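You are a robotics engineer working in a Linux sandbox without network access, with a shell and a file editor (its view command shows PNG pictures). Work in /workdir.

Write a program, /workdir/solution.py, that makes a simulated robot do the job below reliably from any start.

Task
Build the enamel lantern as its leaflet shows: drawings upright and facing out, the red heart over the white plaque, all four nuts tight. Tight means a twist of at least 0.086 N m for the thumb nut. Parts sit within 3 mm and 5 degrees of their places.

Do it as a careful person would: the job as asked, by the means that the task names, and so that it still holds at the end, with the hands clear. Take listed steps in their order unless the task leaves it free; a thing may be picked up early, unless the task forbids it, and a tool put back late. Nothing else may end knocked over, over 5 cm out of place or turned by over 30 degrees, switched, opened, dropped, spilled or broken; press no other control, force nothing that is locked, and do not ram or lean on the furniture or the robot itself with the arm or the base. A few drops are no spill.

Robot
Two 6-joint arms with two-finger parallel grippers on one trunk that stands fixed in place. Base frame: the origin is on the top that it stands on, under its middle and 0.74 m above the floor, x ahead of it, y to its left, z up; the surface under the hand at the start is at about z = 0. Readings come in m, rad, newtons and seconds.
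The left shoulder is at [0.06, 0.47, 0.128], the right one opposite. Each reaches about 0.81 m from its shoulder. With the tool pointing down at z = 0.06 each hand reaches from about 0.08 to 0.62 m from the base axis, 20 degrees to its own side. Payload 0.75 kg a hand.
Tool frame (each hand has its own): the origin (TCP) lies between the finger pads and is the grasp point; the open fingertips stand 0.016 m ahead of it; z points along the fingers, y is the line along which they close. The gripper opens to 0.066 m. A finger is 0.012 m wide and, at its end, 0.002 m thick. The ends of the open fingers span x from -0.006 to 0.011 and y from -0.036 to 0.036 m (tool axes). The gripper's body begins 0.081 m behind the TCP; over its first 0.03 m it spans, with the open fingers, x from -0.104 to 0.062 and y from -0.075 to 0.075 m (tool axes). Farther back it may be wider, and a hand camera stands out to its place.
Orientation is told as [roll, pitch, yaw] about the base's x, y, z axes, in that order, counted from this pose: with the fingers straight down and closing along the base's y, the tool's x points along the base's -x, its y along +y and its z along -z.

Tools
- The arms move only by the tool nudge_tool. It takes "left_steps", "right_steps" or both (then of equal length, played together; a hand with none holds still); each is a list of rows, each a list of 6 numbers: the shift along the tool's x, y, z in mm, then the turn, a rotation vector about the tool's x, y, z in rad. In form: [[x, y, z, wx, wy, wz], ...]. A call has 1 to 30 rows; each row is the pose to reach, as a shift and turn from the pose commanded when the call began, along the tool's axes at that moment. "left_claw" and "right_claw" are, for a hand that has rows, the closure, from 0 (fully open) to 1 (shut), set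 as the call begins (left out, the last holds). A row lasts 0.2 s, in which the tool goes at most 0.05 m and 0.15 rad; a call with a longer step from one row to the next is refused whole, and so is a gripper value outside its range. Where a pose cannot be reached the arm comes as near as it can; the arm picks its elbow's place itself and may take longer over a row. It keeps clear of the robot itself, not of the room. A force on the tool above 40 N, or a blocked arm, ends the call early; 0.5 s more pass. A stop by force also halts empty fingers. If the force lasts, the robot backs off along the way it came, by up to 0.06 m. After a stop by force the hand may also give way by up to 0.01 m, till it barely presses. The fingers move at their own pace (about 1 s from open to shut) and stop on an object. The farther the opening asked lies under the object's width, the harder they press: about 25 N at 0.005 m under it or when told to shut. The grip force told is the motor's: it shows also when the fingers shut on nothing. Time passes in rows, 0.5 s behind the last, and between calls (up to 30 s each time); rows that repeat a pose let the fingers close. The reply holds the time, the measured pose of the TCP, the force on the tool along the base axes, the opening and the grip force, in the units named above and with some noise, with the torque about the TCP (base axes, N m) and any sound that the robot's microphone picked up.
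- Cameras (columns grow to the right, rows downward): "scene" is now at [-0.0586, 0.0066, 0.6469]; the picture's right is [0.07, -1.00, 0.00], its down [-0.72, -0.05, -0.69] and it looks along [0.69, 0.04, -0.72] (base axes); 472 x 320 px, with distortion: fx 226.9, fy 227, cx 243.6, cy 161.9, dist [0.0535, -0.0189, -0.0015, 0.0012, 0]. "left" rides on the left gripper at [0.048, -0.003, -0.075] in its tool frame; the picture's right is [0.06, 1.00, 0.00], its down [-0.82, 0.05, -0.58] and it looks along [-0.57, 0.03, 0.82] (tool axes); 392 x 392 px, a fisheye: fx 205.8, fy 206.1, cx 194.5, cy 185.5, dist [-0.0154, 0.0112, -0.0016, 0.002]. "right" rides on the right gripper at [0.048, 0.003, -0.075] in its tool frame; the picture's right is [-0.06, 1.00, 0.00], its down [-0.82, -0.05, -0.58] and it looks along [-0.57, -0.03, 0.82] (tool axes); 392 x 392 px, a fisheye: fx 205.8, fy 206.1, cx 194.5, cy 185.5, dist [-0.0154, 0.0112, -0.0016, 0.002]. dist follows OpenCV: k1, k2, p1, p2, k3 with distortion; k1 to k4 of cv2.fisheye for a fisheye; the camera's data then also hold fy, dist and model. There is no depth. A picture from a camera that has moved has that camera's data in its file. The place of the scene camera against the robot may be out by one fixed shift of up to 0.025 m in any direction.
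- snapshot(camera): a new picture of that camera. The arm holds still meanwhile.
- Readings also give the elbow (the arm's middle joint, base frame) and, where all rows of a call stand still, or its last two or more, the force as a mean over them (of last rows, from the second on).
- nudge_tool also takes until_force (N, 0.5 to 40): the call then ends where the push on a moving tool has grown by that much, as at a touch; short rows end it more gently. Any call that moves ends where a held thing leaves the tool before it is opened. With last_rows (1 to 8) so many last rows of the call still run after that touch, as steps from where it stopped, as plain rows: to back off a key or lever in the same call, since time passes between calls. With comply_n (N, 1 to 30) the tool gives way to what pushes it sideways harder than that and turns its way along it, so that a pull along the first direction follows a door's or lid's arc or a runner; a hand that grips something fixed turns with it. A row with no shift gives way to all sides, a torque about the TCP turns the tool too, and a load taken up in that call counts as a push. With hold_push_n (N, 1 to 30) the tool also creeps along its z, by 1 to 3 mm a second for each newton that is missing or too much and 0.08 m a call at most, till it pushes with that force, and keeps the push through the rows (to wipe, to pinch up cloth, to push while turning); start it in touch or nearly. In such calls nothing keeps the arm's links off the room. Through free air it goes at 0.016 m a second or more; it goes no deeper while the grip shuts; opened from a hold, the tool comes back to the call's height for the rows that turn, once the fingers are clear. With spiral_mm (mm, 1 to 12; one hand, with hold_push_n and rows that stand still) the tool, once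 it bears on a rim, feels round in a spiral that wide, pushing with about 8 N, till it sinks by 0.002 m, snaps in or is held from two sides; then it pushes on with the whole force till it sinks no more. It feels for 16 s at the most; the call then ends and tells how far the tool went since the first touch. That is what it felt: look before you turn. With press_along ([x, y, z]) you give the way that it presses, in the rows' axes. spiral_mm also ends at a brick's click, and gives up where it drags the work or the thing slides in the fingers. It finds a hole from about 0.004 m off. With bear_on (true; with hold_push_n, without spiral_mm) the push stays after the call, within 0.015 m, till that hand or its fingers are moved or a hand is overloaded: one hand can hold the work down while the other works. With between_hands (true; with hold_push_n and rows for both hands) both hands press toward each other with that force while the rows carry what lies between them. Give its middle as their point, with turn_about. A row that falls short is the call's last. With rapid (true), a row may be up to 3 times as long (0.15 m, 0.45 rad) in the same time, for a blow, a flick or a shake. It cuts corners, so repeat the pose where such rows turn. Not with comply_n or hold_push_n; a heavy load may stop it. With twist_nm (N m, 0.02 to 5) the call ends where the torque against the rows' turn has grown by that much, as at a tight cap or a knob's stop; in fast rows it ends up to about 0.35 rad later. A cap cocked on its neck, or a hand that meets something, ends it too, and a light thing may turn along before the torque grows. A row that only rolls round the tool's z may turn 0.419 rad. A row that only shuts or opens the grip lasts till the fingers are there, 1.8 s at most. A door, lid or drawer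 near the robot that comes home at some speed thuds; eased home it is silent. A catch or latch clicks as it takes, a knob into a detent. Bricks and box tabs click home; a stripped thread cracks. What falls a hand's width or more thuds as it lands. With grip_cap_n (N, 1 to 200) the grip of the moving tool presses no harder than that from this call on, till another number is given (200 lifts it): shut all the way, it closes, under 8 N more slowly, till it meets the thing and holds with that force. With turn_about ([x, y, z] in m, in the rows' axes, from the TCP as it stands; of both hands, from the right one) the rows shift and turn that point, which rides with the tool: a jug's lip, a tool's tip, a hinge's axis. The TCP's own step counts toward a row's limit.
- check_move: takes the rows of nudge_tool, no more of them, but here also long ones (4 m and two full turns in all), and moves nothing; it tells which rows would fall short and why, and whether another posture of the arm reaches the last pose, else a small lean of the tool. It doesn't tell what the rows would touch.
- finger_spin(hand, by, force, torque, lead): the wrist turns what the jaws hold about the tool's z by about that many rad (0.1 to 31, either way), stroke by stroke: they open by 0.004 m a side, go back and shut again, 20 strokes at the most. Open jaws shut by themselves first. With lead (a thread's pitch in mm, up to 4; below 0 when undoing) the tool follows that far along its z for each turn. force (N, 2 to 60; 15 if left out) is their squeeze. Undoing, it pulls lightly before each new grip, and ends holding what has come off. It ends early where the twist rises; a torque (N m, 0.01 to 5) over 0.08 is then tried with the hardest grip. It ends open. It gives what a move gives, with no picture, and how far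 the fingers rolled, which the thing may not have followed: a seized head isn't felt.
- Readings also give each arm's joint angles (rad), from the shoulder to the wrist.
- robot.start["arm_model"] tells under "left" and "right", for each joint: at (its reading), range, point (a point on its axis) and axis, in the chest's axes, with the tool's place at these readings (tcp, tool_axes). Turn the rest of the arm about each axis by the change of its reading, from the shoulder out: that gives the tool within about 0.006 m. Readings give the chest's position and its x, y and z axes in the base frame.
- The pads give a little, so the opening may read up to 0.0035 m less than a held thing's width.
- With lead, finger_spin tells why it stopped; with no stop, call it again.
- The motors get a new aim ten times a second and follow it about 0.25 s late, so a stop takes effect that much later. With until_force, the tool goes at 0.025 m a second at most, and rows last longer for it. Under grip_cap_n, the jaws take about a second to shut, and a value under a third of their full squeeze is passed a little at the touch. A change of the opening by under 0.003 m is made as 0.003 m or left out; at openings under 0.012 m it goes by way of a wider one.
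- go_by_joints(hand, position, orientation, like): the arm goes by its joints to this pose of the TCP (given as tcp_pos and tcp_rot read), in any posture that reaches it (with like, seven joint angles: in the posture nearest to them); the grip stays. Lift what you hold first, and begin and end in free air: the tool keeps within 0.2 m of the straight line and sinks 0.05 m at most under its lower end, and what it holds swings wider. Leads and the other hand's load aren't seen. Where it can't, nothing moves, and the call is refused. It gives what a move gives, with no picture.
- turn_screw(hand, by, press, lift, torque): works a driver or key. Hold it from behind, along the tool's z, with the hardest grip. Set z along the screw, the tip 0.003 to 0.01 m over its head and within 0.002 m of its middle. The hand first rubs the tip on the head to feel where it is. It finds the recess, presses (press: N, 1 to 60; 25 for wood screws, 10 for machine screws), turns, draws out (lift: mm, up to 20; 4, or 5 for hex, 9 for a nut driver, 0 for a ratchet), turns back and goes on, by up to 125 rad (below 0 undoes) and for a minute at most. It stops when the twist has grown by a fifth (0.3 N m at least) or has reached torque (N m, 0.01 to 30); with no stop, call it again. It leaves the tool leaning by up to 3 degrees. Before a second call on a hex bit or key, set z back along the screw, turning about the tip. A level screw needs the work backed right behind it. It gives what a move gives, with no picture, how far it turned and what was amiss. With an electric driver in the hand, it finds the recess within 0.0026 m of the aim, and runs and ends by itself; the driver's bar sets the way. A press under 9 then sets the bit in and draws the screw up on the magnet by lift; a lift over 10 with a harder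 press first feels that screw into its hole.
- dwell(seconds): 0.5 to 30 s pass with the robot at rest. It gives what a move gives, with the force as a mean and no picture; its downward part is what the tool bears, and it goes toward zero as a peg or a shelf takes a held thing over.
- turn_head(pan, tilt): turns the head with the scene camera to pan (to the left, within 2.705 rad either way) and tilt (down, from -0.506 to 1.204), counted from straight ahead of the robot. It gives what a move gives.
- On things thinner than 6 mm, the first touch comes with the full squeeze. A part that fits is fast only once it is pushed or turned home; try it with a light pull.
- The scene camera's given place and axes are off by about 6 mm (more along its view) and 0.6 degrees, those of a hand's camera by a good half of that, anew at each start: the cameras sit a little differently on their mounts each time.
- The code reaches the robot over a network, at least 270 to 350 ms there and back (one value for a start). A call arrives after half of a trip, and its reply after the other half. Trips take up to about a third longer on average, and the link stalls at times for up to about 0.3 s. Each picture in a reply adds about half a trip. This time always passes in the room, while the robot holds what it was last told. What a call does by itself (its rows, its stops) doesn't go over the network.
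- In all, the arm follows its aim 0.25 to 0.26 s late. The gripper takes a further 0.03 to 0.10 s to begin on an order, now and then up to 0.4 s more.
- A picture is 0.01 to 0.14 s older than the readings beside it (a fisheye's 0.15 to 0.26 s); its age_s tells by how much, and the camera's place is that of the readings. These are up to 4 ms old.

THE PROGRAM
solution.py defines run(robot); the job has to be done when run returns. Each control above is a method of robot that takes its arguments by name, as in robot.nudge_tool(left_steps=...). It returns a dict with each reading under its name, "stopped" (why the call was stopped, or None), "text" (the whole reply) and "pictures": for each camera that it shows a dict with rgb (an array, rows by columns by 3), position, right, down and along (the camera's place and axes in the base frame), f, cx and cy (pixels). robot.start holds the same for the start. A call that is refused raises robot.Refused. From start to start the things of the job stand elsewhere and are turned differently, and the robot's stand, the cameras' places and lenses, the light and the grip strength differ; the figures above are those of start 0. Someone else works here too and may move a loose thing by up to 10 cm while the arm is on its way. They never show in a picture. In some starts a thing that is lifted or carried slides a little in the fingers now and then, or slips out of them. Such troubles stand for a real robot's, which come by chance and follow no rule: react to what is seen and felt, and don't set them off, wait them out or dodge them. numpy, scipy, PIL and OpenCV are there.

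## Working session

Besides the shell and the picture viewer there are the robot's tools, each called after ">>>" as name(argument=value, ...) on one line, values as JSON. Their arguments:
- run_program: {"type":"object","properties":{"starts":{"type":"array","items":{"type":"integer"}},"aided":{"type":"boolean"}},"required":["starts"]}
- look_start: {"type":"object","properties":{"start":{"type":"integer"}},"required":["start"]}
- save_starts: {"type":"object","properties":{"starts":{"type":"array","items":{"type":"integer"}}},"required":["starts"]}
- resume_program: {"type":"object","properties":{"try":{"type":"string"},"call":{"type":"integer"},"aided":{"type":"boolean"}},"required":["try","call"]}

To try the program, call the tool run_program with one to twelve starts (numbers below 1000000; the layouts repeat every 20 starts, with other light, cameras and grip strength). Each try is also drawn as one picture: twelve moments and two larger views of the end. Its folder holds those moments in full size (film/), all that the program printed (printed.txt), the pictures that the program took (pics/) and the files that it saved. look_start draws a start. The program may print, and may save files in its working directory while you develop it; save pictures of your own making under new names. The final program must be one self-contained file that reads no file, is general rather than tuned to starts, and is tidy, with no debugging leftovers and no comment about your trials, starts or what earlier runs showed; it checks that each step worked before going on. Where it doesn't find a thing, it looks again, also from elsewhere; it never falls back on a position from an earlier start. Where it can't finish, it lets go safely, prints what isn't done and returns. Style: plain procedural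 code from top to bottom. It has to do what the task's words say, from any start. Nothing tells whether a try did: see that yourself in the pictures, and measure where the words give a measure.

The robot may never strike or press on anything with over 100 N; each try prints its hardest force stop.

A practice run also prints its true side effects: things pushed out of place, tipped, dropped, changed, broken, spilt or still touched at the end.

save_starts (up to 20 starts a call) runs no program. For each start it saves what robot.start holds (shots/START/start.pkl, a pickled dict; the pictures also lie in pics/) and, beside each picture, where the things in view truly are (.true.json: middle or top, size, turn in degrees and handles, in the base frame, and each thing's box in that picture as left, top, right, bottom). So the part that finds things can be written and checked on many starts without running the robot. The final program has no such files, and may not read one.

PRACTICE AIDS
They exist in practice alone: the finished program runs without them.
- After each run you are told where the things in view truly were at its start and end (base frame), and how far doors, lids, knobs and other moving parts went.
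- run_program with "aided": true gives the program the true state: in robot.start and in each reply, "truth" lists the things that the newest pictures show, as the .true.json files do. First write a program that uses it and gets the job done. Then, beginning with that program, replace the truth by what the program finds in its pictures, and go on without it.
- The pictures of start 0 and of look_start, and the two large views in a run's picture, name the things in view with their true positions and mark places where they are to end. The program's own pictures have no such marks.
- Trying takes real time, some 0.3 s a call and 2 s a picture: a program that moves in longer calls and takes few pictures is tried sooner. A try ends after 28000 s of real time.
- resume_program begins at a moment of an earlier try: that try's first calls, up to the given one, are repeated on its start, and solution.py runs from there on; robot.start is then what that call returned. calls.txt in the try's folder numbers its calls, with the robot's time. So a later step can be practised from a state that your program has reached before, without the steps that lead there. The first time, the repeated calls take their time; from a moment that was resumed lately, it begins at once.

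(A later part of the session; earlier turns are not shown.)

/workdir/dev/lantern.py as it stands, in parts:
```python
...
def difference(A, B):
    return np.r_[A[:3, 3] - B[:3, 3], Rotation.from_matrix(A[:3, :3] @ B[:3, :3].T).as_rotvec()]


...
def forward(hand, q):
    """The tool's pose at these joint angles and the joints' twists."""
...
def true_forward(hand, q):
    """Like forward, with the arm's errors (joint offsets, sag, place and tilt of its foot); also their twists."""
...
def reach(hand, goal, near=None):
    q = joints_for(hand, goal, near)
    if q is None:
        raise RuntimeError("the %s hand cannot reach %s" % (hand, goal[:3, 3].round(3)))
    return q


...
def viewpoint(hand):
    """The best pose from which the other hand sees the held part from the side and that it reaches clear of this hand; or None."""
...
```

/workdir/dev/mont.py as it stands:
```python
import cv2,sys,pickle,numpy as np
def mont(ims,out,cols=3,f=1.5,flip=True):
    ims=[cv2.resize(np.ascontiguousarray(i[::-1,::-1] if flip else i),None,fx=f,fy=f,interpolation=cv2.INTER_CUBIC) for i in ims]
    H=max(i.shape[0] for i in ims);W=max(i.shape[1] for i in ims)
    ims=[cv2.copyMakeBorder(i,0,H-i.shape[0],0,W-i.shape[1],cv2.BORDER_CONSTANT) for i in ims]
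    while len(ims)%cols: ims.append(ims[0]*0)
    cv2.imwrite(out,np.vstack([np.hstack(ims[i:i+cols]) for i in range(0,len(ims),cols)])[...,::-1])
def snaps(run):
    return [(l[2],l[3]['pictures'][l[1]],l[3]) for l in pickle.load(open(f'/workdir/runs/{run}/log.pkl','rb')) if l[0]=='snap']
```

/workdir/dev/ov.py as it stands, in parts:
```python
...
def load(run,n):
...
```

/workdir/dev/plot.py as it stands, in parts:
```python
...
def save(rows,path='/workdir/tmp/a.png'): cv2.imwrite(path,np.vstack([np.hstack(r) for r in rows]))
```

```bash
cd /workdir; python - <<'E'
import json,glob
f=sorted(glob.glob('shots/3/*.true.json'))
print(f)
d=json.load(open([x for x in f if 'scene' in x][0]))
for t in (d if isinstance(d,list) else d.get('things',d)):
    print(json.dumps(t)[:420])
E
sed -n 205,232p runs/038_start23/calls.txt | cut -c1-200
```

```text
[]
205 485.2 s nudge_tool
206 490.3 s nudge_tool
207 491.3 s nudge_tool
208 491.7 s snapshot
209 497.5 s nudge_tool
210 499.6 s nudge_tool
211 499.9 s snapshot
212 502.9 s nudge_tool
213 506.4 s nudge_tool
214 510.1 s nudge_tool
215 513.7 s nudge_tool
216 517.4 s nudge_tool
217 519.7 s nudge_tool
218 523.5 s nudge_tool
219 526.9 s nudge_tool
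220 528.9 s nudge_tool
221 530.8 s nudge_tool
222 532.8 s nudge_tool
223 534.7 s nudge_tool
224 539.8 s nudge_tool
225 541.4 s nudge_tool
226 541.8 s snapshot
227 548.8 s nudge_tool
228 550.2 s nudge_tool
229 550.6 s snapshot
230 553.0 s nudge_tool
231 554.8 s nudge_tool
232 556.7 s nudge_toolTraceback (most recent call last):
  File "<stdin>", line 4, in <module>
IndexError: list index out of range
```

```bash
cd /workdir/runs; awk '/CHECKPOINT cup/,/CHECKPOINT light/' 038_start28/log.txt | cut -c1-250 | grep -v "settle\|glide" | head -110
```

```text
[30 72s] CHECKPOINT cup0
[30 72s] wall 81
[30 72s] plan cup left [ 259.3   81.2   27.8    0.     0.  -785.4]
[32 83s] travel l 20 at [260.   82.8  74.7] miss [0.6 1.5 1.9] dq [-3.1 -5.2  1.3  0.2  4.8 -3.3] F [-2.1  2.8 -0.7] op 65.9
[33 83s] pic left cup=0.57
[35 86s] pic left cup=0.52
[39 96s] pic left cup=0.68
[40 101s] travel l 15 at [240.2 -47.  140.5] miss [ 0.6 -0.4 -1.2] dq [ -2.2  15.6 -24.7   3.9  16.6  -6.6] F [-2.1  3.5 -0.6] op 42.8
[41 101s] pic left base=0.69 cup=0.77
[44 110s] line_up cup [-0.4 -1.1 -9.1  5.6  1.4 -2.6] sd [ 0.2  0.4  0.8 34.5  6.8  6.8]
[44 110s] pic left base=0.65 cup=0.45
[46 115s] line_up cup [ 1.3 -0.5 -1.4  5.2  0.  -1.1] sd [ 0.2  0.3  0.7 31.4  6.7  6.8]
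[46 115s] pic left base=0.67 cup=0.46
[48 119s] line_up cup [-0.3  0.8  0.2  5.4  2.7  0.3] sd [ 0.2  0.3  0.6 29.8  6.7  6.8]
[48 119s] pic left base=0.70 cup=0.43
[50 123s] pic left base=0.66 cup=0.26
[52 128s] pic left base=0.68 cup=0.71
[55 137s] line_up cup [ 0.5 -0.7 -7.1  9.1  2.   3.1] sd [ 0.2  0.3  0.6 26.1  6.6  6.9]
[55 137s] pic left base=0.69 cup=0.41
[57 142s] line_up cup [ 0.  -0.9 -2.5  1.6 -4.1  2.4] sd [ 0.2  0.3  0.6 25.4  6.6  6.9]
[57 142s] pic left base=0.68 cup=0.45
[59 146s] line_up cup [ 0.6  0.6 -1.7  8.7  0.9 -3.7] sd [ 0.2  0.3  0.5 24.3  6.6  7. ]
[59 146s] pic left base=0.68 cup=0.49
[61 150s] line_up cup [ 0.5  0.2  0.2 -1.1  0.2 -1.8] sd [ 0.2  0.3  0.5 23.3  6.6  7. ]
[61 150s] pic left base=0.67 cup=0.52
[62 153s] dip l 5 at [240.  -45.9  43.9] miss [0.7 0.6 3.3] dq [-0.5 -6.2  0.5 -2.7  4.1 -2.9] F [-2.7  4.2 -1.3] op 42.8
[62 153s] dipped -1.8422272344660287
[63 153s] seen False -1.9116490733610412 [-0.4  1.5  1.6 15.4  2.6 -0.7] base[ 3.2  1.3 -0.7]([0.237, -0.045, 0.057], [0.006, 0.109], -89.0, 0) cup[3.8 1.8 2.4]([0.236, -0.044, 0.028], [0.021, 0.035], 46.0, 3)
[63 153s] NOT IN
[63 153s] pic left base=0.66 cup=0.30
[65 158s] pic left base=0.68 cup=0.73
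[68 168s] line_up cup [ 0.2 -2.  -6.2 -0.5  4.8  4.4] sd [ 0.2  0.3  0.5 21.2  6.6  7.1]
[68 168s] pic left base=0.69 cup=0.43
[70 172s] line_up cup [-1.  -0.4 -4.4  6.7  6.6  3.3] sd [ 0.2  0.2  0.5 20.6  6.6  7.1]
[70 172s] pic left base=0.69 cup=0.48
[72 176s] line_up cup [-0.1  0.5 -1.   4.2 -0.4 -3.1] sd [ 0.2  0.2  0.5 20.   6.6  7.2]
[72 176s] pic left base=0.70 cup=0.50
[73 179s] dip l 5 at [239.9 -46.3  42.9] miss [-0.2  0.3  2.3] dq [ -0.5 -10.4  11.7   1.8  -8.    0.3] F [-2.5  8.2 -1.5] op 43.0
[73 179s] dipped -2.9045172196393754
[74 179s] seen False -2.5285913266836286 [-0.7  0.9  1.   6.4  5.9  3.7] base[ 3.3  1.3 -0.7]([0.237, -0.045, 0.057], [0.006, 0.109], -89.0, 0) cup[3.6 1.2 0.8]([0.236, -0.044, 0.028], [0.022, 0.034], 46.0, 2)
[74 179s] NOT IN
[74 179s] pic left base=0.65 cup=0.29
[76 185s] pic left base=0.67 cup=0.56
[79 193s] line_up cup [ 0.7 -1.3 -9.6 -0.1 -2.3  1.3] sd [ 0.2  0.3  0.6 21.4  7.   7.6]
[79 193s] pic left base=0.70 cup=0.32
[81 197s] line_up cup [ 0.4 -0.  -7.4  6.6  1.5  2. ] sd [ 0.2  0.3  0.6 21.6  7.   7.6]
[81 197s] pic left base=0.69 cup=0.33
[83 201s] line_up cup [-0.4 -0.1 -1.6 -0.7 -2.5 -2.9] sd [ 0.2  0.3  0.5 21.4  7.   7.6]
[83 201s] pic left base=0.71 cup=0.38
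[84 205s] dip l 6 at [240.7 -46.4  42.1] miss [ 0.1 -0.6  2. ] dq [ 0.3 -2.8 -1.7 -0.5  0.2  0.7] F [ 2.1 -4.6  3.8] op 42.8
[84 205s] dipped -3.1329177854199126
[85 205s] seen False -3.010598441925274 [ 0.2  0.8  0.5 14.6  6.8  3. ] base[ 3.5  1.3 -0.7]([0.237, -0.045, 0.057], [0.006, 0.109], -89.0, 0) cup[3.7 1.1 0.3]([0.237, -0.044, 0.027], [0.022, 0.032], 46.0, 0)
[85 205s] NOT IN
[85 205s] pic left base=0.66 cup=0.24
[87 210s] pic left base=0.69 cup=0.61
[90 218s] line_up cup [ -0.4   0.1 -15.6   7.7   2.5   1.8] sd [ 0.2  0.3  0.6 21.4  7.2  8. ]
[90 218s] pic left base=0.71 cup=0.38
[92 222s] line_up cup [ 0.1  0.7 -7.7  4.4  4.  -3.8] sd [ 0.2  0.3  0.5 21.2  7.3  8. ]
[92 222s] pic left base=0.71 cup=0.37
[94 227s] line_up cup [-0.2  0.1 -1.7  0.1 -0.5  3.4] sd [ 0.2  0.3  0.5 21.   7.3  8.1]
[94 227s] pic left base=0.69 cup=0.35
[95 230s] dip l 6 at [240.1 -45.6  44. ] miss [-0.4  0.3  4.4] dq [-0.4 -9.1  2.   2.2  3.5 -0. ] F [-1.7  5.9  0. ] op 43.0
[95 230s] dipped -0.7313098581024328
[96 230s] seen False -0.8337356886503233 [-0.7  1.2  2.7 14.1  7.9 -2.8] base[ 3.6  1.4 -0.7]([0.237, -0.045, 0.057], [0.006, 0.109], -89.0, 0) cup[3.9 2.6 3.5]([0.236, -0.045, 0.028], [0.021, 0.035], 46.0, 4)
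[96 230s] NOT IN
[96 230s] pic left base=0.65 cup=0.23
[97 235s] FAIL the cup would not enter its seat
[100 243s] travel l 23 at [303.1 466.1 260. ] miss [-6.7 -4.1  0.1] dq [ -4.2 -44.   36.7  25.3 -26.4  -7. ] F [ 4.1 -1.6  2.6] op 42.8
[101 243s] pic left cup=0.83
[104 248s] FAIL the left hand cannot reach [ 0.2 -0.   0.1]
[104 248s] pic scene base=0.74 frame=0.87 dome=0.80 light=0.94 red=0.87 blue=0.83 green=0.88 yellow=0.84 post1=0.85 post2=0.78 post3=0.82 post4=0.84 nut1=0.92 nut2=0.92 nut3=0.87 nut4=0.88
[106 253s] pic left cup=0.88
[109 257s] FAIL the left hand cannot reach [ 0.2 -0.   0.1]
[109 257s] pic scene base=0.74 frame=0.87 dome=0.80 light=0.93 red=0.87 blue=0.82 green=0.89 yellow=0.85 post1=0.86 post2=0.78 post3=0.82 post4=0.83 nut1=0.92 nut2=0.92 nut3=0.88 nut4=0.89
[112 269s] travel l 20 at [259.   82.8  62.2] miss [-2.5  4.4 -4.9] dq [-2.1  4.4 13.   4.9  4.5  0.9] F [-0.7  1.7 -1.8] op 42.8
[113 269s] pic left cup=0.58
[121 293s] travel l 20 at [308.9 466.5 266. ] miss [-0.9 -3.6  6.1] dq [ -1.5 -21.7  -1.7  20.1  -8.4  -4.3] F [ 3.6 -0.5  1.4] op 64.8
[124 297s] plan cup left [ 261.7   79.9   27.5    0.     0.  -785.4]
[124 297s] pic scene base=0.74 frame=0.87 dome=0.81 light=0.94 cup=0.94 red=0.86 blue=0.83 green=0.89 yellow=0.84 post1=0.85 post2=0.84 post3=0.82 post4=0.79 nut1=0.92 nut2=0.92 nut3=0.87 nut4=0.89
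[126 310s] travel l 20 at [261.2  79.1  73.5] miss [-0.4 -0.7  1. ] dq [ 2.1 -0.  -3.6 -1.2  3.4  2.1] F [ 0.   1.7 -0.5] op 64.8
[127 310s] pic left cup=0.62
[129 314s] pic left cup=0.60
[135 331s] pic left cup=0.69
[136 337s] travel l 16 at [239.5 -46.4 140. ] miss [-1.  -0.1  0.6] dq [  4.2   5.8 -13.   -6.7  10.5 -10.9] F [-2.3  5.5 -2. ] op 42.7
[137 337s] pic left base=0.70 cup=0.79
[140 346s] line_up cup [-0.4 -0.1 -6.2  2.7 -2.2 -6.3] sd [ 0.2  0.4  0.8 37.   8.5  8.8]
[140 346s] pic left base=0.70 cup=0.43
[142 351s] line_up cup [  0.9  -3.    3.  -14.9  -7.7  -7.9] sd [ 0.2  0.3  0.7 35.   8.5  8.8]
[142 351s] pic left base=0.67 cup=0.47
[144 355s] line_up cup [-0.2 -0.1  0.9  7.6  0.3  0.8] sd [ 0.2  0.3  0.6 32.6  8.4  8.8]
[144 355s] pic left base=0.67 cup=0.40
[145 358s] dip l 4 at [240.  -45.   41.3] miss [-0.5  0.6  3.2] dq [-0.2 -9.7  7.4  1.7 -1.  -0.1] F [-3.4  8.1 -0.2] op 42.7
[145 358s] dipped -1.9907293109238635
[146 358s] seen True -1.8700470638623148 [-0.5  1.5  1.6  1.1  4.9 -0.7] base[ 3.5  1.3 -0.6]([0.237, -0.045, 0.057], [0.006, 0.109], -89.0, 0) cup[3.  1.8 2.6]([0.237, -0.044, 0.028], [0.021, 0.035], 51.0, 4)
[146 358s] pic left base=0.63 cup=0.35
[147 360s] home [ 1.1 -0.4  1.4 -5.8 -2.1 -1.5]
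[150 366s] placed [ 0.4  1.9  0.  -0.1  0.   0. ] 0.4857634275953084
[150 366s] pic left base=0.71 cup=0.32
[151 369s] DONE base[ 3.5  1.3 -0.6]([0.237, -0.045, 0.057], [0.006, 0.109], -89.0, 0) cup[ 3.5  1.3 -0.1]([0.237, -0.045, 0.027], [0.022, 0.032], 51.0, 0)
[151 369s] CHECKPOINT light1
```

```bash
cd /workdir/runs; awk '/CHECKPOINT yellow/,/CHECKPOINT red/' 038_start21/log.txt | cut -c1-230 | tail -75; for s in 25 29; do echo == $s; grep -B12 -A8 "FAIL" 038_start$s/log.txt | cut -c1-230; done; echo == 22;  grep -B6 -A10 "FAIL" 038_start22/log.txt | cut -c1-230
```

```text
[258 611s] home [ 0.9  1.5  0.4  8.2 -4.9 -1.5]
[260 617s] glide r 7 at [298.7 -66.6 109.4] miss [-0.   0.3 -1.9] dq [ 0.2  0.3  5.5  0.6 -8.3 -2.8] F [ 3.1  3.9 -1.2] op 12.5
[261 617s] placed [-0.6  1.6 10.8 17.8  7.3 -1.5] 0.7414282970097661
[261 617s] pic right lantern=0.53 yellow=0.74
[262 620s] glide r 4 at [297.1 -67.3  98.9] miss [-0.6 -0.   2.2] dq [ 1.6 -4.9  0.2 -1.5  2.   3.1] F [-3.9 -3.7 -0.6] op 12.5
[263 624s] settle r 11 at [297.8 -67.5  96.8] miss [ 0.  -0.2  0.1] dq [-0.5 -0.5  0.5  0.2  0.3 -3.2] F [-1.9 -1.3 -0.2] op 12.5
[265 630s] glide r 10 at [298.1 -66.7  96.8] miss [ 0.1  1.2 12.7] dq [ -4.4 -19.3  -9.4  14.   13.7  -1.4] F [ 1.7  0.3 11.9] op 0.5
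[266 633s] glide r 10 at [298.2 -66.4  96.8] miss [ 0.2  1.5 12.7] dq [ -3.4 -19.4  -9.9  12.2  12.7  -0.3] F [-0.2 -0.6 11.9] op 0.5
[267 636s] glide r 10 at [298.2 -66.5  96.8] miss [ 0.2  1.4 12.7] dq [ -3.5 -19.7  -9.4  12.1  12.5  -0.5] F [-0.8 -2.1 10.8] op 0.5
[267 636s] home [ 0.2  2.7 10.7 21.6 -0.6 -2.2]
[268 636s] pic right lantern=0.53 yellow=0.27
[269 641s] glide r 10 at [298.3 -66.1  96.7] miss [ 0.   0.9 12.5] dq [ -4.2 -19.8  -8.   13.2  13.2  -0.5] F [-1.8 -3.1 10.8] op 0.5
[270 644s] glide r 10 at [298.4 -66.3  96.7] miss [ 0.1  0.8 12.5] dq [ -3.7 -21.1  -6.5  11.1  11.6  -0.1] F [-4.9 -5.   9.1] op 0.5
[271 648s] glide r 10 at [298.4 -66.2  96.7] miss [ 0.1  0.9 12.5] dq [ -3.5 -20.8  -7.   10.9  11.7   0.2] F [-4.9 -6.9  8.6] op 0.5
[271 648s] home [ 0.2  2.1 10.6 20.2 -1.3 -2.7]
[272 648s] pic right lantern=0.53 yellow=0.30
[273 653s] glide r 10 at [298.7 -66.2  96.7] miss [ 0.2  0.7 12.5] dq [ -4.3 -19.   -9.5  11.9  15.4  -0. ] F [-3.2 -5.7  9.9] op 0.5
[274 656s] glide r 10 at [298.7 -66.2  96.7] miss [ 0.2  0.7 12.5] dq [ -3.8 -23.4  -3.1  10.5   7.7  -0.2] F [-2.8 -4.   9.8] op 0.5
[275 660s] glide r 10 at [298.7 -66.3  96.7] miss [ 0.2  0.6 12.5] dq [ -3.6 -23.7  -2.9  10.    7.5  -0.1] F [-5.3 -6.4  9. ] op 0.5
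[275 660s] home [ 0.5  1.9 10.6 21.7 -3.9 -3.7]
[276 660s] FAIL the yellow would not go down
[276 660s] pic right lantern=0.54 yellow=0.33
[278 664s] glide l 2 at [306.6 463.1 280. ] miss [-1.  -4.4 -1.4] dq [ -8.7  -1.6   8.5  33.1  -1.5 -16. ] F [ 1.1 -1.1 -0.6] op 66.0
[279 669s] glide r 17 at [298.8 -65.9 187.4] miss [0.  0.2 0.2] dq [ 0.2  3.4 -6.   0.8  5.1  0.9] F [ 0.5  1.7 -0.2] op 0.5
[281 679s] travel r 25 at [ 309.4 -471.7  258.4] miss [-0.8 -1.4 -1.7] dq [-24.9  -9.3  13.2  23.  -13.4 -24.6] F [ 3.8 -0.9  1.5] op 0.5
[282 679s] pic right yellow=0.47
[283 679s] pic scene lantern=0.77 frame=0.74 dome=0.80 red=0.83 blue=0.80 green=0.84 nut1=0.90 nut2=0.90 nut3=0.91 nut4=0.89
[286 692s] travel r 25 at [299.  -69.3 182.9] miss [ 0.4 -2.8 -0.4] dq [-4.7 -7.9 15.1  0.3 -4.2 -3.9] F [-1.8 -3.6 -0.7] op 0.5
[288 701s] travel l 16 at [295.   62.4 157.7] miss [ 1.  -2.4  4.5] dq [-0.5 -1.7 -5.7 16.1 -2.4  3. ] F [-0.4 -1.1 -0.7] op 66.0
[289 701s] pic left lantern=0.67 yellow=0.63
[290 701s] pic right lantern=0.59 yellow=0.28
[291 705s] glide r 3 at [300.5 -64.7 186.1] miss [ 2.   1.9 -2. ] dq [-1.   7.5 -6.1 -0.7 -5.8  1.6] F [ 3.7  4.4 -0.3] op 0.5
[292 705s] pic left lantern=0.68 yellow=0.60
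[293 705s] line_up yellow [-2.1 -2.  -8.  -1.5  3.5  3. ] sd [0.3 0.3 0.2 4.3 4.2 4.6]
[293 705s] pic right lantern=0.59 yellow=0.52
[294 710s] settle r 11 at [296.2 -66.3 179.6] miss [-2.4  0.3  1.6] dq [ 5.8 -3.4 -0.3 -2.7  4.   4.6] F [-2.6 -2.9 -1.9] op 0.5
[295 710s] pic left lantern=0.68 yellow=0.57
[296 710s] line_up yellow [ 2.2 -0.  -1.6  1.3  2.3 -1. ] sd [0.2 0.2 0.2 3.5 4.  3.8]
[296 710s] pic right lantern=0.61 yellow=0.60
[297 716s] settle r 11 at [300.4 -66.3 177.1] miss [ 1.8  0.1 -1. ] dq [-2.2  4.4 -4.4 -1.8 -0.2 -6. ] F [ 0.2 -0.8 -1.5] op 0.5
[298 716s] pic left lantern=0.68 yellow=0.57
[299 716s] line_up yellow [-2.  -0.1  1.2 -1.6  2.1 -3.6] sd [0.2 0.2 0.2 3.2 4.  3.4]
[299 716s] pic right lantern=0.61 yellow=0.54
[300 722s] settle r 11 at [298.8 -66.2 178.1] miss [ 0.1  0.2 -0.2] dq [ 0.4  0.9 -1.  -1.   0.  -0.8] F [-0.6 -0.2 -0.6] op 0.5
[301 722s] pic left lantern=0.69 yellow=0.57
[302 722s] line_up yellow [-0.2 -0.2  0.2 -0.3  0.6 -1.6] sd [0.2 0.2 0.2 2.9 3.9 3.1]
[302 722s] pic right lantern=0.62 yellow=0.56
[303 727s] dip r 6 at [299.6 -64.7 169.4] miss [0.2 0.7 1.6] dq [ 0.5 -0.6 -4.8  0.   0.7  1.1] F [2.4 3.4 1.6] op 0.5
[303 727s] dipped -5.355544264726494
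[304 727s] pic left lantern=0.71 yellow=0.61
[305 727s] seen True -5.503272844894994 [  0.2   0.6  64.5 -14.4   9.9   1.6] base[ 4.7  2.8 -1. ]([0.293, -0.028, 0.057], [0.006, 0.109], -92.0, 0) yellow[4.6 1.2 0.5]([0.292, -0.067, 0.123], [0.088, 0.158], -2.0, 1)
[305 727s] pic right lantern=0.60 yellow=0.54
[307 735s] travel l 16 at [308.4 470.1 261.8] miss [-1.8 -0.2  2.2] dq [-15.  -11.8   3.4  19.3  -0.8  -7.2] F [ 0.1 -0.5 -1. ] op 66.0
[308 738s] glide r 8 at [298.6 -65.6 143.7] miss [ 0.   0.8 -0.3] dq [ 0.5  2.5 -2.9  1.1 -0.3  4.2] F [3.6 3.9 0.3] op 0.5
[308 738s] down [ 0.   0.9 38.9 -0.5 -0.1 -3.8]
[309 741s] glide r 8 at [298.2 -66.7 118.6] miss [-0.3 -0.2 -0.1] dq [-0.1 -2.5  4.6  0.8 -3.6 -6. ] F [ 0.9  0.4 -0.3] op 0.5
[309 741s] down [-0.3  0.1 13.7  3.  -0.7  4.6]
[310 743s] glide r 2 at [297.7 -67.2 114. ] miss [-0.8 -0.7  1.1] dq [ 0.4 -5.3  5.1  0.2 -0.6  5.8] F [1.1 1.8 0.5] op 0.5
[310 743s] down [-0.8 -0.8  9.1 -1.  -0.5 -5.3]
[311 746s] glide r 9 at [298.1 -66.3 105.4] miss [-0.4  0.3  2.5] dq [ 1.  -1.5 -5.9  0.2  7.6  4.4] F [-2.7 -2.3 -1.7] op 0.5
[311 746s] home [-0.5  0.2  0.5 -1.1  0.3 -1.4]
[313 751s] glide r 7 at [297.3 -65.8 131.3] miss [-1.  -0.2  0.8] dq [ 0.3 -4.1  4.3  3.  -1.4 -4.8] F [0.5 1.3 0.4] op 12.5
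[314 751s] placed [-0.5 -0.3  4.8  2.  -4.5 12.6] 0.6041074942101081
[314 751s] pic right lantern=0.57 yellow=0.60
[315 755s] glide r 7 at [296.8 -66.4 109.6] miss [-0.8  0.6 -0.1] dq [ 0.6  0.5  0.   3.7 -0.2  3.5] F [ 0.2  0.2 -0.8] op 12.5
[317 760s] glide r 6 at [296.7 -65.2 109.7] miss [-0.6  1.3  6.6] dq [  1.3  -6.8 -11.2   3.2  11.4   0.6] F [-2.1 -2.3  5.2] op 0.5
[318 763s] glide r 6 at [296.8 -65.1 109.7] miss [-0.5  1.4  6.6] dq [  1.4  -7.6 -10.1   3.    9.3  -1.2] F [-0.1  0.   5.1] op 0.5
[319 765s] glide r 6 at [296.9 -65.  109.7] miss [-0.4  1.5  6.6] dq [ 1.6 -7.8 -9.9  2.5  8.3  0.9] F [-3.  -3.2  3.3] op 0.5
[319 765s] home [-0.1  2.2  4.6  9.2 -3.4  2.2]
[321 771s] glide r 7 at [297.6 -64.  134.5] miss [ 0.7  0.9 -0.1] dq [-0.2  4.2 -6.7  0.3  2.1  2. ] F [ 1.8  3.3 -0.8] op 12.5
[322 771s] placed [ -0.2  -0.1   0.6 -11.6   0.7  12.5] 0.7645622377915923
[322 771s] pic right lantern=0.59 yellow=0.52
[323 774s] glide r 2 at [298.4 -63.4 148.7] miss [ 0.9  0.7 -0.7] dq [-0.2  5.9 -7.5 -1.1  3.4 -0.1] F [3.6 6.3 1.1] op 12.5
[323 774s] DONE base[ 4.7  2.8 -1. ]([0.293, -0.028, 0.057], [0.006, 0.109], -92.0, 0) yellow[4.1 1.8 0. ]([0.292, -0.068, 0.059], [0.024, 0.093], -2.0, 0)
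[323 774s] CHECKPOINT red7
== 25
[614 1456s] travel l 20 at [163.6 177.3  72.9] miss [-5.6  3.   3.6] dq [  8.8 -34.4  27.9   9.  -16.8  17.2] F [-1.1  1.7 -0.9] op 66.1
[615 1456s] pic left nut3=0.79
[616 1460s] glide l 5 at [168.8 171.3  50.7] miss [ 0.3 -2.1  2.2] dq [-3.6 -4.2 -4.1  9.4 -1.2  1.7] F [ 1.3 -2.7 -1.2] op 36.1
[617 1460s] pic left nut3=0.75
[618 1463s] glide l 8 at [169.2 175.2  25.6] miss [ 0.8  1.8 -0.8] dq [-3.7  1.1  2.  -1.2  2.5 -3. ] F [-0.8  0.1 -1.6] op 36.1
[619 1467s] settle l 11 at [168.9 173.8  24.9] miss [ 0.4  0.3 -1.6] dq [-1.5  3.   2.8 -0.6 -6.3 -4.8] F [-0.2 -1.8 -2.4] op 36.1
[620 1470s] settle l 11 at [168.7 173.7  25.3] miss [ 0.3  0.3 -1.2] dq [-1.7  3.3  0.7  0.6 -2.2  0.1] F [ 0.8 -0.6 -2.5] op 36.1
[622 1476s] glide l 12 at [168.9 172.3  76.4] miss [ 0.4 -2.   6. ] dq [  1.  -12.7  -7.8  -0.1   7.4   6.8] F [0.  0.  0.2] op 18.6
[623 1476s] pic left nut3=0.91
[625 1488s] travel l 32 at [204.6 -40.  142.3] miss [ 1.8  1.7 -4.8] dq [-3.3  9.4 -0.6 -2.2  7.  -2.5] F [-1.6  4.4 -1.6] op 18.6
[626 1492s] !! nudge_tool stopped in row 13 (right hand): the arm was blocked (upper arm on something outside); the commanded pose is now the measured one []
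[626 1492s] travel r 21 at [ 284.4 -275.4  194.8] miss [ 123.2 -113.4   25.1] dq [-551.8   27.3 -225.6  -16.9  510.3  103.1] F [ 0.6 -0.5 -2.3] op 65.7
[626 1492s] FAIL the right arm was stopped on its way
[628 1497s] travel r 12 at [ 313.5 -468.5  275.6] miss [ 3.7  1.8 15.8] dq [ 18.1  10.7 -60.9 -15.6  39.5  -5.6] F [-3.6 -0.5 -3.9] op 65.7
[629 1499s] glide l 1 at [204.7 -40.7 147.7] miss [ 0.2 -0.1  0.3] dq [-0.3  0.8 -2.4 -0.1  1.3 -6.4] F [-0.8  5.2 -1.8] op 18.6
[631 1508s] travel l 31 at [310.4 472.5 255.7] miss [ 0.   2.5 -4.6] dq [-31.4   4.8  10.6  26.   -7.5 -34.1] F [ 3.8 -1.1  1.7] op 18.6
[632 1508s] pic left nut3=0.93
[633 1508s] pic scene lantern=0.70 dome=0.65 nut2=0.85 nut4=0.79
[635 1518s] travel l 32 at [206.2 -43.  145.3] miss [ 3.5 -1.2 -1.8] dq [ -6.5  10.  -11.8   2.1   1.2 -11.6] F [ 2.8 -8.9  2. ] op 18.6
[637 1528s] travel r 23 at [ 236.  -154.7  141.6] miss [ 7.3 -6.5  5.7] dq [-19.  -18.6 -23.6 -73.3  16.6  49.9] F [ 1.4  1.  -0.8] op 65.7
[638 1528s] pic right lantern=0.52 nut3=0.76
== 29
[602 1418s] plan nut 1 left [  123.4   184.1    24.4     0.      0.  -1309. ]
[604 1426s] travel l 19 at [122.4 179.9  72.8] miss [-0.9 -4.1  3. ] dq [  8.5 -10.1  -1.4  -3.4 -12.8  -0.1] F [ 0.5 -0.5  0.2] op 66.0
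[605 1426s] pic left nut1=0.73
[606 1429s] glide l 5 at [122.6 183.7  45.1] miss [-0.6  2.2 -1.5] dq [-0.5  4.4  1.6  1.5  6.5  1.6] F [-1.3  1.7 -1.2] op 36.0
[607 1429s] pic left nut1=0.69
[608 1432s] glide l 6 at [124.4 179.4  26.6] miss [ 1.5 -2.5  0.3] dq [-2.5  3.7 -6.6 -1.3 -2.6  0.2] F [ 0.6 -4.8 -1. ] op 36.0
[609 1436s] settle l 11 at [122.8 183.1  26. ] miss [-0.1  1.2 -0.2] dq [-0.3 -0.1  1.2 -0.3  3.5  5.6] F [-1.   0.5 -1. ] op 36.0
[611 1442s] glide l 12 at [123.2 183.3  71.9] miss [0.  1.3 0.7] dq [ 0.7 -8.3  6.6 -2.8 -3.2 -1.2] F [ 1.7  1.  -1.1] op 18.9
[612 1442s] pic left nut1=0.93
[614 1453s] travel l 31 at [157.5 -29.8 145.3] miss [ 3.6  0.5 -2.8] dq [ -6.4  13.1 -12.5  -2.5  12.5 -12.1] F [-0.6  3.1 -0.9] op 18.9
[615 1458s] !! nudge_tool stopped in row 18 (right hand): the arm was blocked (upper arm on something outside); the commanded pose is now the measured one []
[615 1458s] travel r 26 at [ 278.7 -225.1  183.3] miss [153.4 -94.5  27. ] dq [-523.5   -4.2 -190.5   87.8  433.5  -92. ] F [-1.1 -0.7 -1.9] op 65.6
[615 1458s] FAIL the right arm was stopped on its way
[617 1465s] travel r 17 at [ 313.7 -471.9  261.4] miss [ 3.5 -1.9  1.4] dq [-32.   15.8 -17.5  30.2   8.1 -19. ] F [-2.5  1.4 -2.8] op 65.6
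[618 1466s] glide l 1 at [158.6 -30.9 148. ] miss [ 1.1 -0.7 -2.8] dq [ -3.2   0.9   7.6   2.9 -12.4 -12.9] F [ 1.  -7.4  0.8] op 18.9
[620 1475s] travel l 31 at [305.9 472.1 256.1] miss [-4.   1.7 -3.8] dq [-31.1  -8.   19.9  28.6  -2.5 -31.1] F [ 2.7 -0.2  0.9] op 18.9
[621 1475s] pic left nut1=0.94
[622 1475s] pic scene lantern=0.73 dome=0.72 nut2=0.88 nut4=0.84
[624 1486s] travel l 32 at [159.5 -29.8 150.5] miss [5.6 0.5 2.2] dq [-12.   -2.4  -3.4   1.9   0.1 -17.6] F [ 0.5 -4.4  2. ] op 18.9
[626 1496s] travel r 30 at [ 109.1 -115.5  160.1] miss [7.8 3.2 2.3] dq [-16.   12.8 -16.9 -13.8  13.1   6.1] F [ 0.2  1.5 -0.8] op 65.6
[627 1496s] pic right lantern=0.66 nut1=0.91
== 22
[881 2085s] glide l 2 at [211.6  16.1 137.7] miss [-0.7 -0.5 -2.3] dq [ 0.8  7.4 -3.9  2.5  3.6  1. ] F [ 1.4 -5.3  0.2] op 65.7
[881 2085s] DONE base[ 3.6 -3.4 -0.8]([0.243, -0.028, 0.057], [0.006, 0.109], -100.0, 0) nut4[-77.8  11.2   2.1]([0.291, 0.005, 0.11], [0.102, 0.118], -139.0, 0)
[881 2085s] CHECKPOINT dome15
[881 2085s] wall 6441
[881 2085s] plan dome left [  236.7   266.3    45.8     0.      0.  -1047.2]
[882 2091s] travel l 15 at [230.8 266.4  93.9] miss [-6.  -0.   3.1] dq [ 10.6 -25.5  13.6  10.4   0.9   9.4] F [0.  0.3 0.1] op 65.7
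[883 2091s] FAIL the dome is not where it was
[883 2091s] pic left dome=0.04
[885 2096s] glide l 4 at [228.8 265.7 140.7] miss [-2.  -0.8  0.8] dq [-1.8 -3.7  1.  13.3  2.5 -3.2] F [-3.   1.7 -0.6] op 65.7
[886 2100s] travel l 16 at [307.8 474.8 256.2] miss [-1.9  5.  -3.6] dq [-42.7   3.3  10.3  27.    4.2 -35.2] F [ 0.8 -0.7 -2. ] op 65.7
[888 2104s] glide r 2 at [ 328.4 -481.3  270.7] miss [10.1 -4.1 -5. ] dq [ -4.   37.9 -16.5 -15.4 -10.   19.1] F [1.9 0.9 0.3] op 65.7
[889 2104s] plan dome left [  272.9   197.9    45.4     0.      0.  -1047.2]
[889 2104s] pic scene lantern=0.75 dome=0.77
[891 2112s] travel l 18 at [272.5 198.1  85.4] miss [-0.3  0.1 -4.9] dq [-6.4 14.6  0.2 13.2 -1.3 -8.3] F [-0.9  0.6 -2.3] op 65.7
[892 2112s] pic left dome=0.79
[893 2114s] glide l 3 at [271.4 197.2  70.5] miss [0.1 0.  0.6] dq [-3.  -1.6 -0.3  5.4  1.   0.5] F [-1.8  1.3 -2. ] op 31.5
[894 2114s] pic left dome=0.77
```

```bash
cd /workdir/runs; grep -h "blocked" 0*/log.txt | cut -c1-150 | sort | uniq -c | sort -rn | head -20; grep -l "upper arm" 0*/log.txt; sed -n 622,630p 038_start25/calls.txt; ls 038_start25/film; grep -B14 "upper arm" 038_start25/log.txt | grep " r " | tail -3; grep "travel r" 038_start25/log.txt | awk -F'[][]' '{split($2,a," "); if (a[1]>540 && a[1]<660) print}' | cut -c1-200
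```

```text
      1 [626 1492s] !! nudge_tool stopped in row 13 (right hand): the arm was blocked (upper arm on something outside); the commanded pose is now the measured
      1 [615 1458s] !! nudge_tool stopped in row 18 (right hand): the arm was blocked (upper arm on something outside); the commanded pose is now the measured
      1 [1130 2719s] !! nudge_tool stopped in row 20 (left hand): the arm was blocked; the commanded pose is now the measured one []
      1 [1127 2708s] !! nudge_tool stopped in row 20 (left hand): the arm was blocked; the commanded pose is now the measured one []
      1 [1124 2697s] !! nudge_tool stopped in row 20 (left hand): the arm was blocked; the commanded pose is now the measured one []
      1 [1121 2686s] !! nudge_tool stopped in row 20 (left hand): the arm was blocked; the commanded pose is now the measured one []
      1 [1100 2624s] !! nudge_tool stopped in row 8 (right hand): the arm was blocked (hand on the other arm); the commanded pose is now the measured one []
      1 [1088 2589s] !! nudge_tool stopped in row 7 (right hand): the arm was blocked (hand on the other arm); the commanded pose is now the measured one []
      1 [1077 2557s] !! nudge_tool stopped in row 7 (right hand): the arm was blocked (hand on the other arm); the commanded pose is now the measured one []
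038_start25/log.txt
038_start29/log.txt
622 1476.5 s nudge_tool
623 1476.9 s snapshot
624 1483.5 s nudge_tool
625 1487.6 s nudge_tool
626 1492.2 s nudge_tool
627 1494.0 s nudge_tool
628 1497.4 s nudge_tool
629 1499.2 s nudge_tool
630 1504.5 s nudge_tool
00_0s.png
01_47s.png
02_100s.png
03_230s.png
04_364s.png
05_564s.png
06_784s.png
07_975s.png
08_1213s.png
09_1590s.png
10_1962s.png
11_2358s.png
[626 1492s] travel r 21 at [ 284.4 -275.4  194.8] miss [ 123.2 -113.4   25.1] dq [-551.8   27.3 -225.6  -16.9  510.3  103.1] F [ 0.6 -0.5 -2.3] op 65.7
[628 1497s] travel r 12 at [ 313.5 -468.5  275.6] miss [ 3.7  1.8 15.8] dq [ 18.1  10.7 -60.9 -15.6  39.5  -5.6] F [-3.6 -0.5 -3.9] op 65.7
[637 1528s] travel r 23 at [ 236.  -154.7  141.6] miss [ 7.3 -6.5  5.7] dq [-19.  -18.6 -23.6 -73.3  16.6  49.9] F [ 1.4  1.  -0.8] op 65.7
[654 1561s] travel r 23 at [ 312.7 -460.1  267.2] miss [ 2.9 10.2  7. ] dq [ 31.   14.  -35.8  10.8  23.7 -36.2] F [ 0.6  0.9 -3.3] op 65.7
```

```bash
cd /workdir/dev; cat > t_blk.py <<'E'
import sys; sys.path.insert(0,'/workdir/dev')
from ov import *
for run,n in (('038_start25',623),('038_start29',612)):
    pic,d=load(run,n)
    a=L.ARMS['right']; print(run,'q',a['q'],'lag',a['lag'].T*1000,'range',a['range'].T)
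    print('aim',L.difference(a['aim'],L.forward('right',a['q'])[0])*1000)
for run,n in (('038_start25',638),('038_start29',627)):
    pic,d=load(run,n)
    a=L.ARMS['right']; print(run,'q',a['q'],'lag',a['lag'].T*1000)
E
python t_blk.py
```

```text
038_start25 q [ 0.06 -0.39  1.83 -0.08  1.67 -0.03] lag [[ 0.58 -5.87 -1.66 17.6   3.07 -9.97]
 [ 4.41 12.78  7.24  2.33  2.51  4.36]] range [[-3.05 -1.82  0.03 -3.05 -1.83 -3.05]
 [ 3.05  1.22  3.11  3.05  2.2   3.05]]
aim [ 0.57  0.06 -0.99 -3.64  2.71 -0.8 ]
038_start29 q [-0.02 -0.39  1.83  0.03  1.67 -0.  ] lag [[ -4.54   4.62 -14.72   6.52   6.76  -1.81]
 [  5.62   9.63   7.14   1.72   3.78   4.09]] range [[-3.05 -1.82  0.03 -3.05 -1.83 -3.05]
 [ 3.05  1.22  3.11  3.05  2.2   3.05]]
aim [  1.22   1.37   2.99 -25.73  -1.83  -3.2 ]
038_start25 q [ 0.7  -0.11  2.28  1.06  0.91 -1.97] lag [[ 19.22  12.34  21.53  42.14 -13.24 -34.5 ]
 [  4.5   12.86   7.35   2.44   2.59   4.47]]
038_start29 q [ 1.69 -0.29  2.31 -0.78  0.64  1.17] lag [[11.12  4.62  1.87 19.92 -6.05 -7.76]
 [ 5.7   9.63  7.22  1.53  3.84  4.  ]]
```

```bash
cd /workdir/dev; cat > t_blk.py <<'E'
import sys; sys.path.insert(0,'/workdir/dev')
from ov import *
def elbow(hand,q):
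    M,J=L.forward(hand,q); pair=[2,3]
    return np.linalg.lstsq(np.vstack([np.cross(np.eye(3), J[3:, j]).T for j in pair]), J[:3, pair].T.ravel(), rcond=None)[0]
for run,n0,n,stop in (('038_start25',623,638,(284.4,-275.4,194.8)),('038_start29',612,627,(278.7,-225.1,183.3))):
    pic,d=load(run,n0); q0=L.ARMS['right']['q'].copy()
    pic,d=load(run,n); q1=L.ARMS['right']['q'].copy()
    print(run,'retry view elbow',elbow('right',q1)*1000)
    L.ARMS['right']['q']=q0; L.STATE['attempt']=0
    M=L.viewpoint('left'); q=L.reach('right',M); print('view',M[:3,3]*1000,q)
    for t in np.linspace(0,1,11):
        qq=q0+(q-q0)*t; print('  %.1f'%t,qq,'tcp',L.true_forward('right',qq)[0][:3,3]*1000,'elbow',elbow('right',qq)*1000)
E
python t_blk.py; cd ..; python - <<'E'
from PIL import Image
a=Image.open('/workdir/runs/038_start25/film/09_1590s.png'); print(a.size); a.save('/workdir/tmp/a.png')
E
```

```text
038_start25 retry view elbow [  80.44 -452.67  432.77]
view [ 201.3  -151.51  135.94] [ 0.9  -0.27  2.49  1.3   0.56 -1.89]
  0.0 [ 0.06 -0.39  1.83 -0.08  1.67 -0.03] tcp [ 307.06 -468.28  268.7 ] elbow [   2.09 -473.38  428.39]
  0.1 [ 0.14 -0.38  1.89  0.06  1.56 -0.22] tcp [ 314.23 -419.23  248.75] elbow [   5.95 -477.72  429.03]
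  0.2 [ 0.23 -0.36  1.96  0.2   1.45 -0.41] tcp [ 313.68 -370.34  232.54] elbow [  10.12 -481.44  429.63]
  0.3 [ 0.31 -0.35  2.03  0.34  1.34 -0.59] tcp [ 306.81 -323.83  219.72] elbow [  14.52 -484.52  430.19]
  0.4 [ 0.39 -0.34  2.09  0.47  1.23 -0.78] tcp [ 295.28 -281.4   209.49] elbow [  19.06 -486.95  430.72]
  0.5 [ 0.48 -0.33  2.16  0.61  1.12 -0.96] tcp [ 280.76 -244.17  200.74] elbow [  23.67 -488.73  431.2 ]
  0.6 [ 0.56 -0.32  2.23  0.75  1.01 -1.15] tcp [ 264.73 -212.82  192.16] elbow [  28.28 -489.87  431.65]
  0.7 [ 0.64 -0.31  2.29  0.89  0.9  -1.33] tcp [ 248.26 -187.71  182.42] elbow [  32.81 -490.37  432.05]
  0.8 [ 0.73 -0.3   2.36  1.02  0.78 -1.52] tcp [ 232.05 -169.01  170.32] elbow [  37.19 -490.27  432.42]
  0.9 [ 0.81 -0.28  2.43  1.16  0.67 -1.7 ] tcp [ 216.37 -156.86  154.98] elbow [  41.34 -489.6   432.74]
  1.0 [ 0.9  -0.27  2.49  1.3   0.56 -1.89] tcp [ 201.23 -151.49  135.93] elbow [  45.21 -488.39  433.03]
038_start29 retry view elbow [  63.61 -498.36  432.59]
view [ 125.81 -129.17  157.83] [ 1.45 -0.39  2.39 -0.24  0.41  0.32]
  0.0 [-0.02 -0.39  1.83  0.03  1.67 -0.  ] tcp [ 308.99 -475.42  265.12] elbow [   2.65 -468.62  428.46]
  0.1 [ 0.12 -0.39  1.89 -0.    1.55  0.03] tcp [ 322.81 -442.78  249.27] elbow [   2.97 -477.12  428.44]
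  0.2 [ 0.27 -0.39  1.94 -0.03  1.42  0.06] tcp [ 331.01 -406.25  234.55] elbow [   4.55 -485.5   428.42]
  0.3 [ 0.42 -0.39  2.   -0.05  1.29  0.1 ] tcp [ 332.66 -366.78  221.01] elbow [   7.34 -493.56  428.4 ]
  0.4 [ 0.57 -0.39  2.06 -0.08  1.17  0.13] tcp [ 326.96 -325.51  208.67] elbow [  11.3  -501.14  428.38]
  0.5 [ 0.71 -0.39  2.11 -0.11  1.04  0.16] tcp [ 313.3  -283.84  197.5 ] elbow [  16.34 -508.07  428.36]
  0.6 [ 0.86 -0.39  2.17 -0.13  0.91  0.19] tcp [ 291.32 -243.37  187.48] elbow [  22.36 -514.19  428.34]
  0.7 [ 1.01 -0.39  2.22 -0.16  0.79  0.23] tcp [ 261.   -205.85  178.58] elbow [  29.22 -519.37  428.32]
  0.8 [ 1.16 -0.39  2.28 -0.19  0.66  0.26] tcp [ 222.7  -173.12  170.72] elbow [  36.79 -523.49  428.3 ]
  0.9 [ 1.31 -0.39  2.34 -0.21  0.53  0.29] tcp [ 177.24 -147.02  163.85] elbow [  44.89 -526.45  428.28]
  1.0 [ 1.45 -0.39  2.39 -0.24  0.41  0.32] tcp [ 125.88 -129.26  157.91] elbow [  53.36 -528.2   428.25]
(640, 400)
```

View /workdir/tmp/a.png

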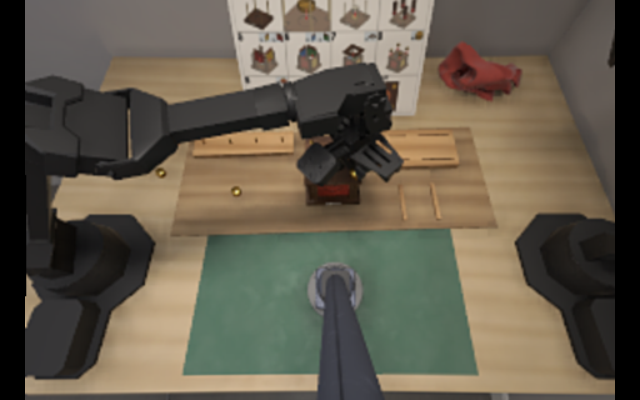

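```bash
cd /workdir/dev; cat > t_blk2.py <<'E'
import sys,glob,pickle,os; sys.path.insert(0,'/workdir/dev')
import numpy as np
np.set_printoptions(precision=2,suppress=True,linewidth=200)
for run in sorted(glob.glob('/workdir/runs/038_*')):
    rows=[]
    for f in glob.glob(run+'/ov/*.pkl'):
        d=pickle.load(open(f,'rb')); a=d['A']['right']; q=a['q']
        o=(0.3*np.sin(-q[1])+0.03)*np.sin(q[0])+0.05*abs(np.cos(q[0]))
        rows.append((o,d['n'],q[:2],a['held'],a.get('watching'),d['names']))
    rows.sort(key=lambda r:-r[0]); seen=set(); print(run)
    for r in rows:
        k=(r[3],r[4])
        if k not in seen and r[0]>0.075: seen.add(k); print('   %.3f'%r[0],*r[1:])
E
python t_blk2.py; python nutdips.py '038_*' | grep " F " | cut -c1-220
```

```text
/workdir/runs/038_start21
   0.134 965 [ 1.15 -0.32] None True ['base', 'dome', 'frame', 'nut 1', 'nut 2', 'nut 3', 'nut 4']
   0.134 969 [ 1.15 -0.32] None False ['base', 'dome', 'frame', 'nut 1', 'nut 2', 'nut 3', 'nut 4']
/workdir/runs/038_start22
   0.151 909 [ 0.98 -0.41] None True ['base', 'dome', 'frame', 'nut 1', 'nut 2', 'nut 3', 'nut 4']
   0.151 919 [ 0.98 -0.4 ] None False ['base', 'dome', 'frame', 'nut 1', 'nut 2', 'nut 3', 'nut 4']
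   0.086 402 [ 1.21 -0.15] frame False ['frame']
/workdir/runs/038_start23
/workdir/runs/038_start25
   0.112 982 [ 1.42 -0.26] None False ['base', 'dome', 'frame', 'nut 1', 'nut 2', 'nut 3', 'nut 4']
   0.112 981 [ 1.42 -0.26] None True ['base', 'dome', 'frame', 'nut 1', 'nut 2', 'nut 3', 'nut 4']
/workdir/runs/038_start26
/workdir/runs/038_start28
   0.165 980 [ 1.04 -0.46] None True ['base', 'dome', 'frame', 'nut 1', 'nut 2', 'nut 3', 'nut 4']
   0.165 995 [ 1.04 -0.46] None False ['base', 'dome', 'frame', 'nut 1', 'nut 2', 'nut 3', 'nut 4']
   0.096 488 [ 1.23 -0.18] frame False ['frame']
/workdir/runs/038_start29
   0.136 505 [ 1.13 -0.33] None True ['base', 'frame', 'nut 3']
   0.128 984 [ 1.35 -0.31] None False ['base', 'dome', 'frame', 'nut 1', 'nut 2', 'nut 3', 'nut 4']
/workdir/runs/038_start31
   0.126 931 [ 1.15 -0.29] None False ['base', 'dome', 'frame', 'nut 1', 'nut 2', 'nut 3', 'nut 4']
   0.126 930 [ 1.15 -0.29] None True ['base', 'dome', 'frame', 'nut 1', 'nut 2', 'nut 3', 'nut 4']
/workdir/runs/038_start32
   0.154 797 [ 1.31 -0.4 ] None True ['base', 'frame', 'nut 1', 'nut 2', 'nut 3', 'nut 4']
   0.116 372 [ 0.82 -0.28] None False ['green']
   0.099 416 [ 1.29 -0.19] frame False ['frame']
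/workdir/runs/038_start34
   0.139 568 [ 1.04 -0.35] None True ['base', 'frame', 'nut 2', 'nut 3']
   0.118 879 [ 1.23 -0.26] None False ['base', 'dome', 'frame', 'nut 1', 'nut 2', 'nut 3', 'nut 4']
/workdir/runs/038_start38
   0.150 652 [ 1.21 -0.38] None True ['base', 'frame', 'nut 2', 'nut 3']
   0.127 959 [ 1.14 -0.29] None False ['base', 'dome', 'frame', 'nut 1', 'nut 2', 'nut 3', 'nut 4']
/workdir/runs/038_start40
   0.135 600 [ 1.   -0.34] None True ['base', 'frame', 'nut 1', 'nut 3']
   0.116 943 [ 1.2  -0.25] None False ['base', 'dome', 'frame', 'nut 1', 'nut 2', 'nut 3', 'nut 4']
21  672 nut12 r 4 F lu [-0.2 -0.5  0.9] op 19.0 18.7 18.7 dipxy [ 0.1  0.6 -4.5] dp -1.8 pull [ 0.8 -0.9  7.8] est [-0.9  0.5 13.6] err [0.1 0.2 2.8] z 0.124
22  465 nut11 r 4 F lu [ 0.2 -0.5 -0.3] op 18.6 18.6 18.6 dipxy [ 0.7  0.4 -4.2] dp -0.2 pull [ 1.  -1.2  8.5] est [ 2.3  0.  16.7] err [-1.  -1.4  2.7] z 0.125
22  486 nut11 r 4 F lu [-0.6  0.1 -0.2] op 18.6 18.6 18.6 dipxy [ 0.5  0.7 -3.5] dp 0.3 pull [ 0.6 -0.8  8.6] est [ 2.   0.2 16.3] err [-1.1 -0.9  2.3] z 0.126
25  860 nut14 l 5 F lu [0.2 0.7 0.5] op 19.0 18.6 18.6 dipxy [ 1.1 -0.6 -3.1] dp -0.2 pull [-0.3  0.3 10.4] est [ 0.7  0.3 16.4] err [1.7 1.1 2.5] z 0.126
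29  477 nut11 l 7 F lu [-0.6 -0.5  1.4] op 18.7 18.7 18.7 dipxy [ 0.3 -1.6 -2. ] dp 0.1 pull [ 0.2 -2.3  7.3] est [ 1.6 -5.1 15. ] err [-0.3  1.   3.1] z 0.124
29  741 nut13 l 3 F lu [-0.3  0.3  0. ] op 18.9 18.9 18.9 dipxy [ 0.   0.7 -4.2] dp -0.7 pull [0.3 0.1 9.6] est [ 0.4  1.3 16.1] err [0.2 0.5 3.1] z 0.125
29  759 nut13 l 3 F lu [-0.5  0.5 -0.8] op 18.9 18.9 18.9 dipxy [ 0.  -0.4 -3.2] dp 1.2 pull [-0.6 -0.3  8.8] est [ 0.1 -1.2 16.7] err [0.7 0.  3.7] z 0.126
38  459 nut11 l 1 F lu [ 0.1  0.4 -2.3] op  18.6 18.6 dipxy [ 25.5 -76.8   7.7] dp -2.0 pull [-0.9  1.6  9.3] est [ 0.2  2.2 16.8] err [0.6 0.2 2.7] z 0.126
38  486 nut11 l 6 F lu [ 0.4  0.9 -1. ] op 18.6 18.6 18.6 dipxy [ 1.  -1.  -5.1] dp -0.7 pull [-1.8 -2.7  6.8] est [-0.2 -5.3 13.5] err [0.  0.8 1.6] z 0.124
38  504 nut11 l 3 F lu [-0.2  0.2  0.1] op 18.6 18.6 18.6 dipxy [-0.2  0.3 -3.3] dp 0.1 pull [-0.7 -2.2  7.2] est [ 0.4 -3.1 14. ] err [0.6 0.1 3.1] z 0.124
```

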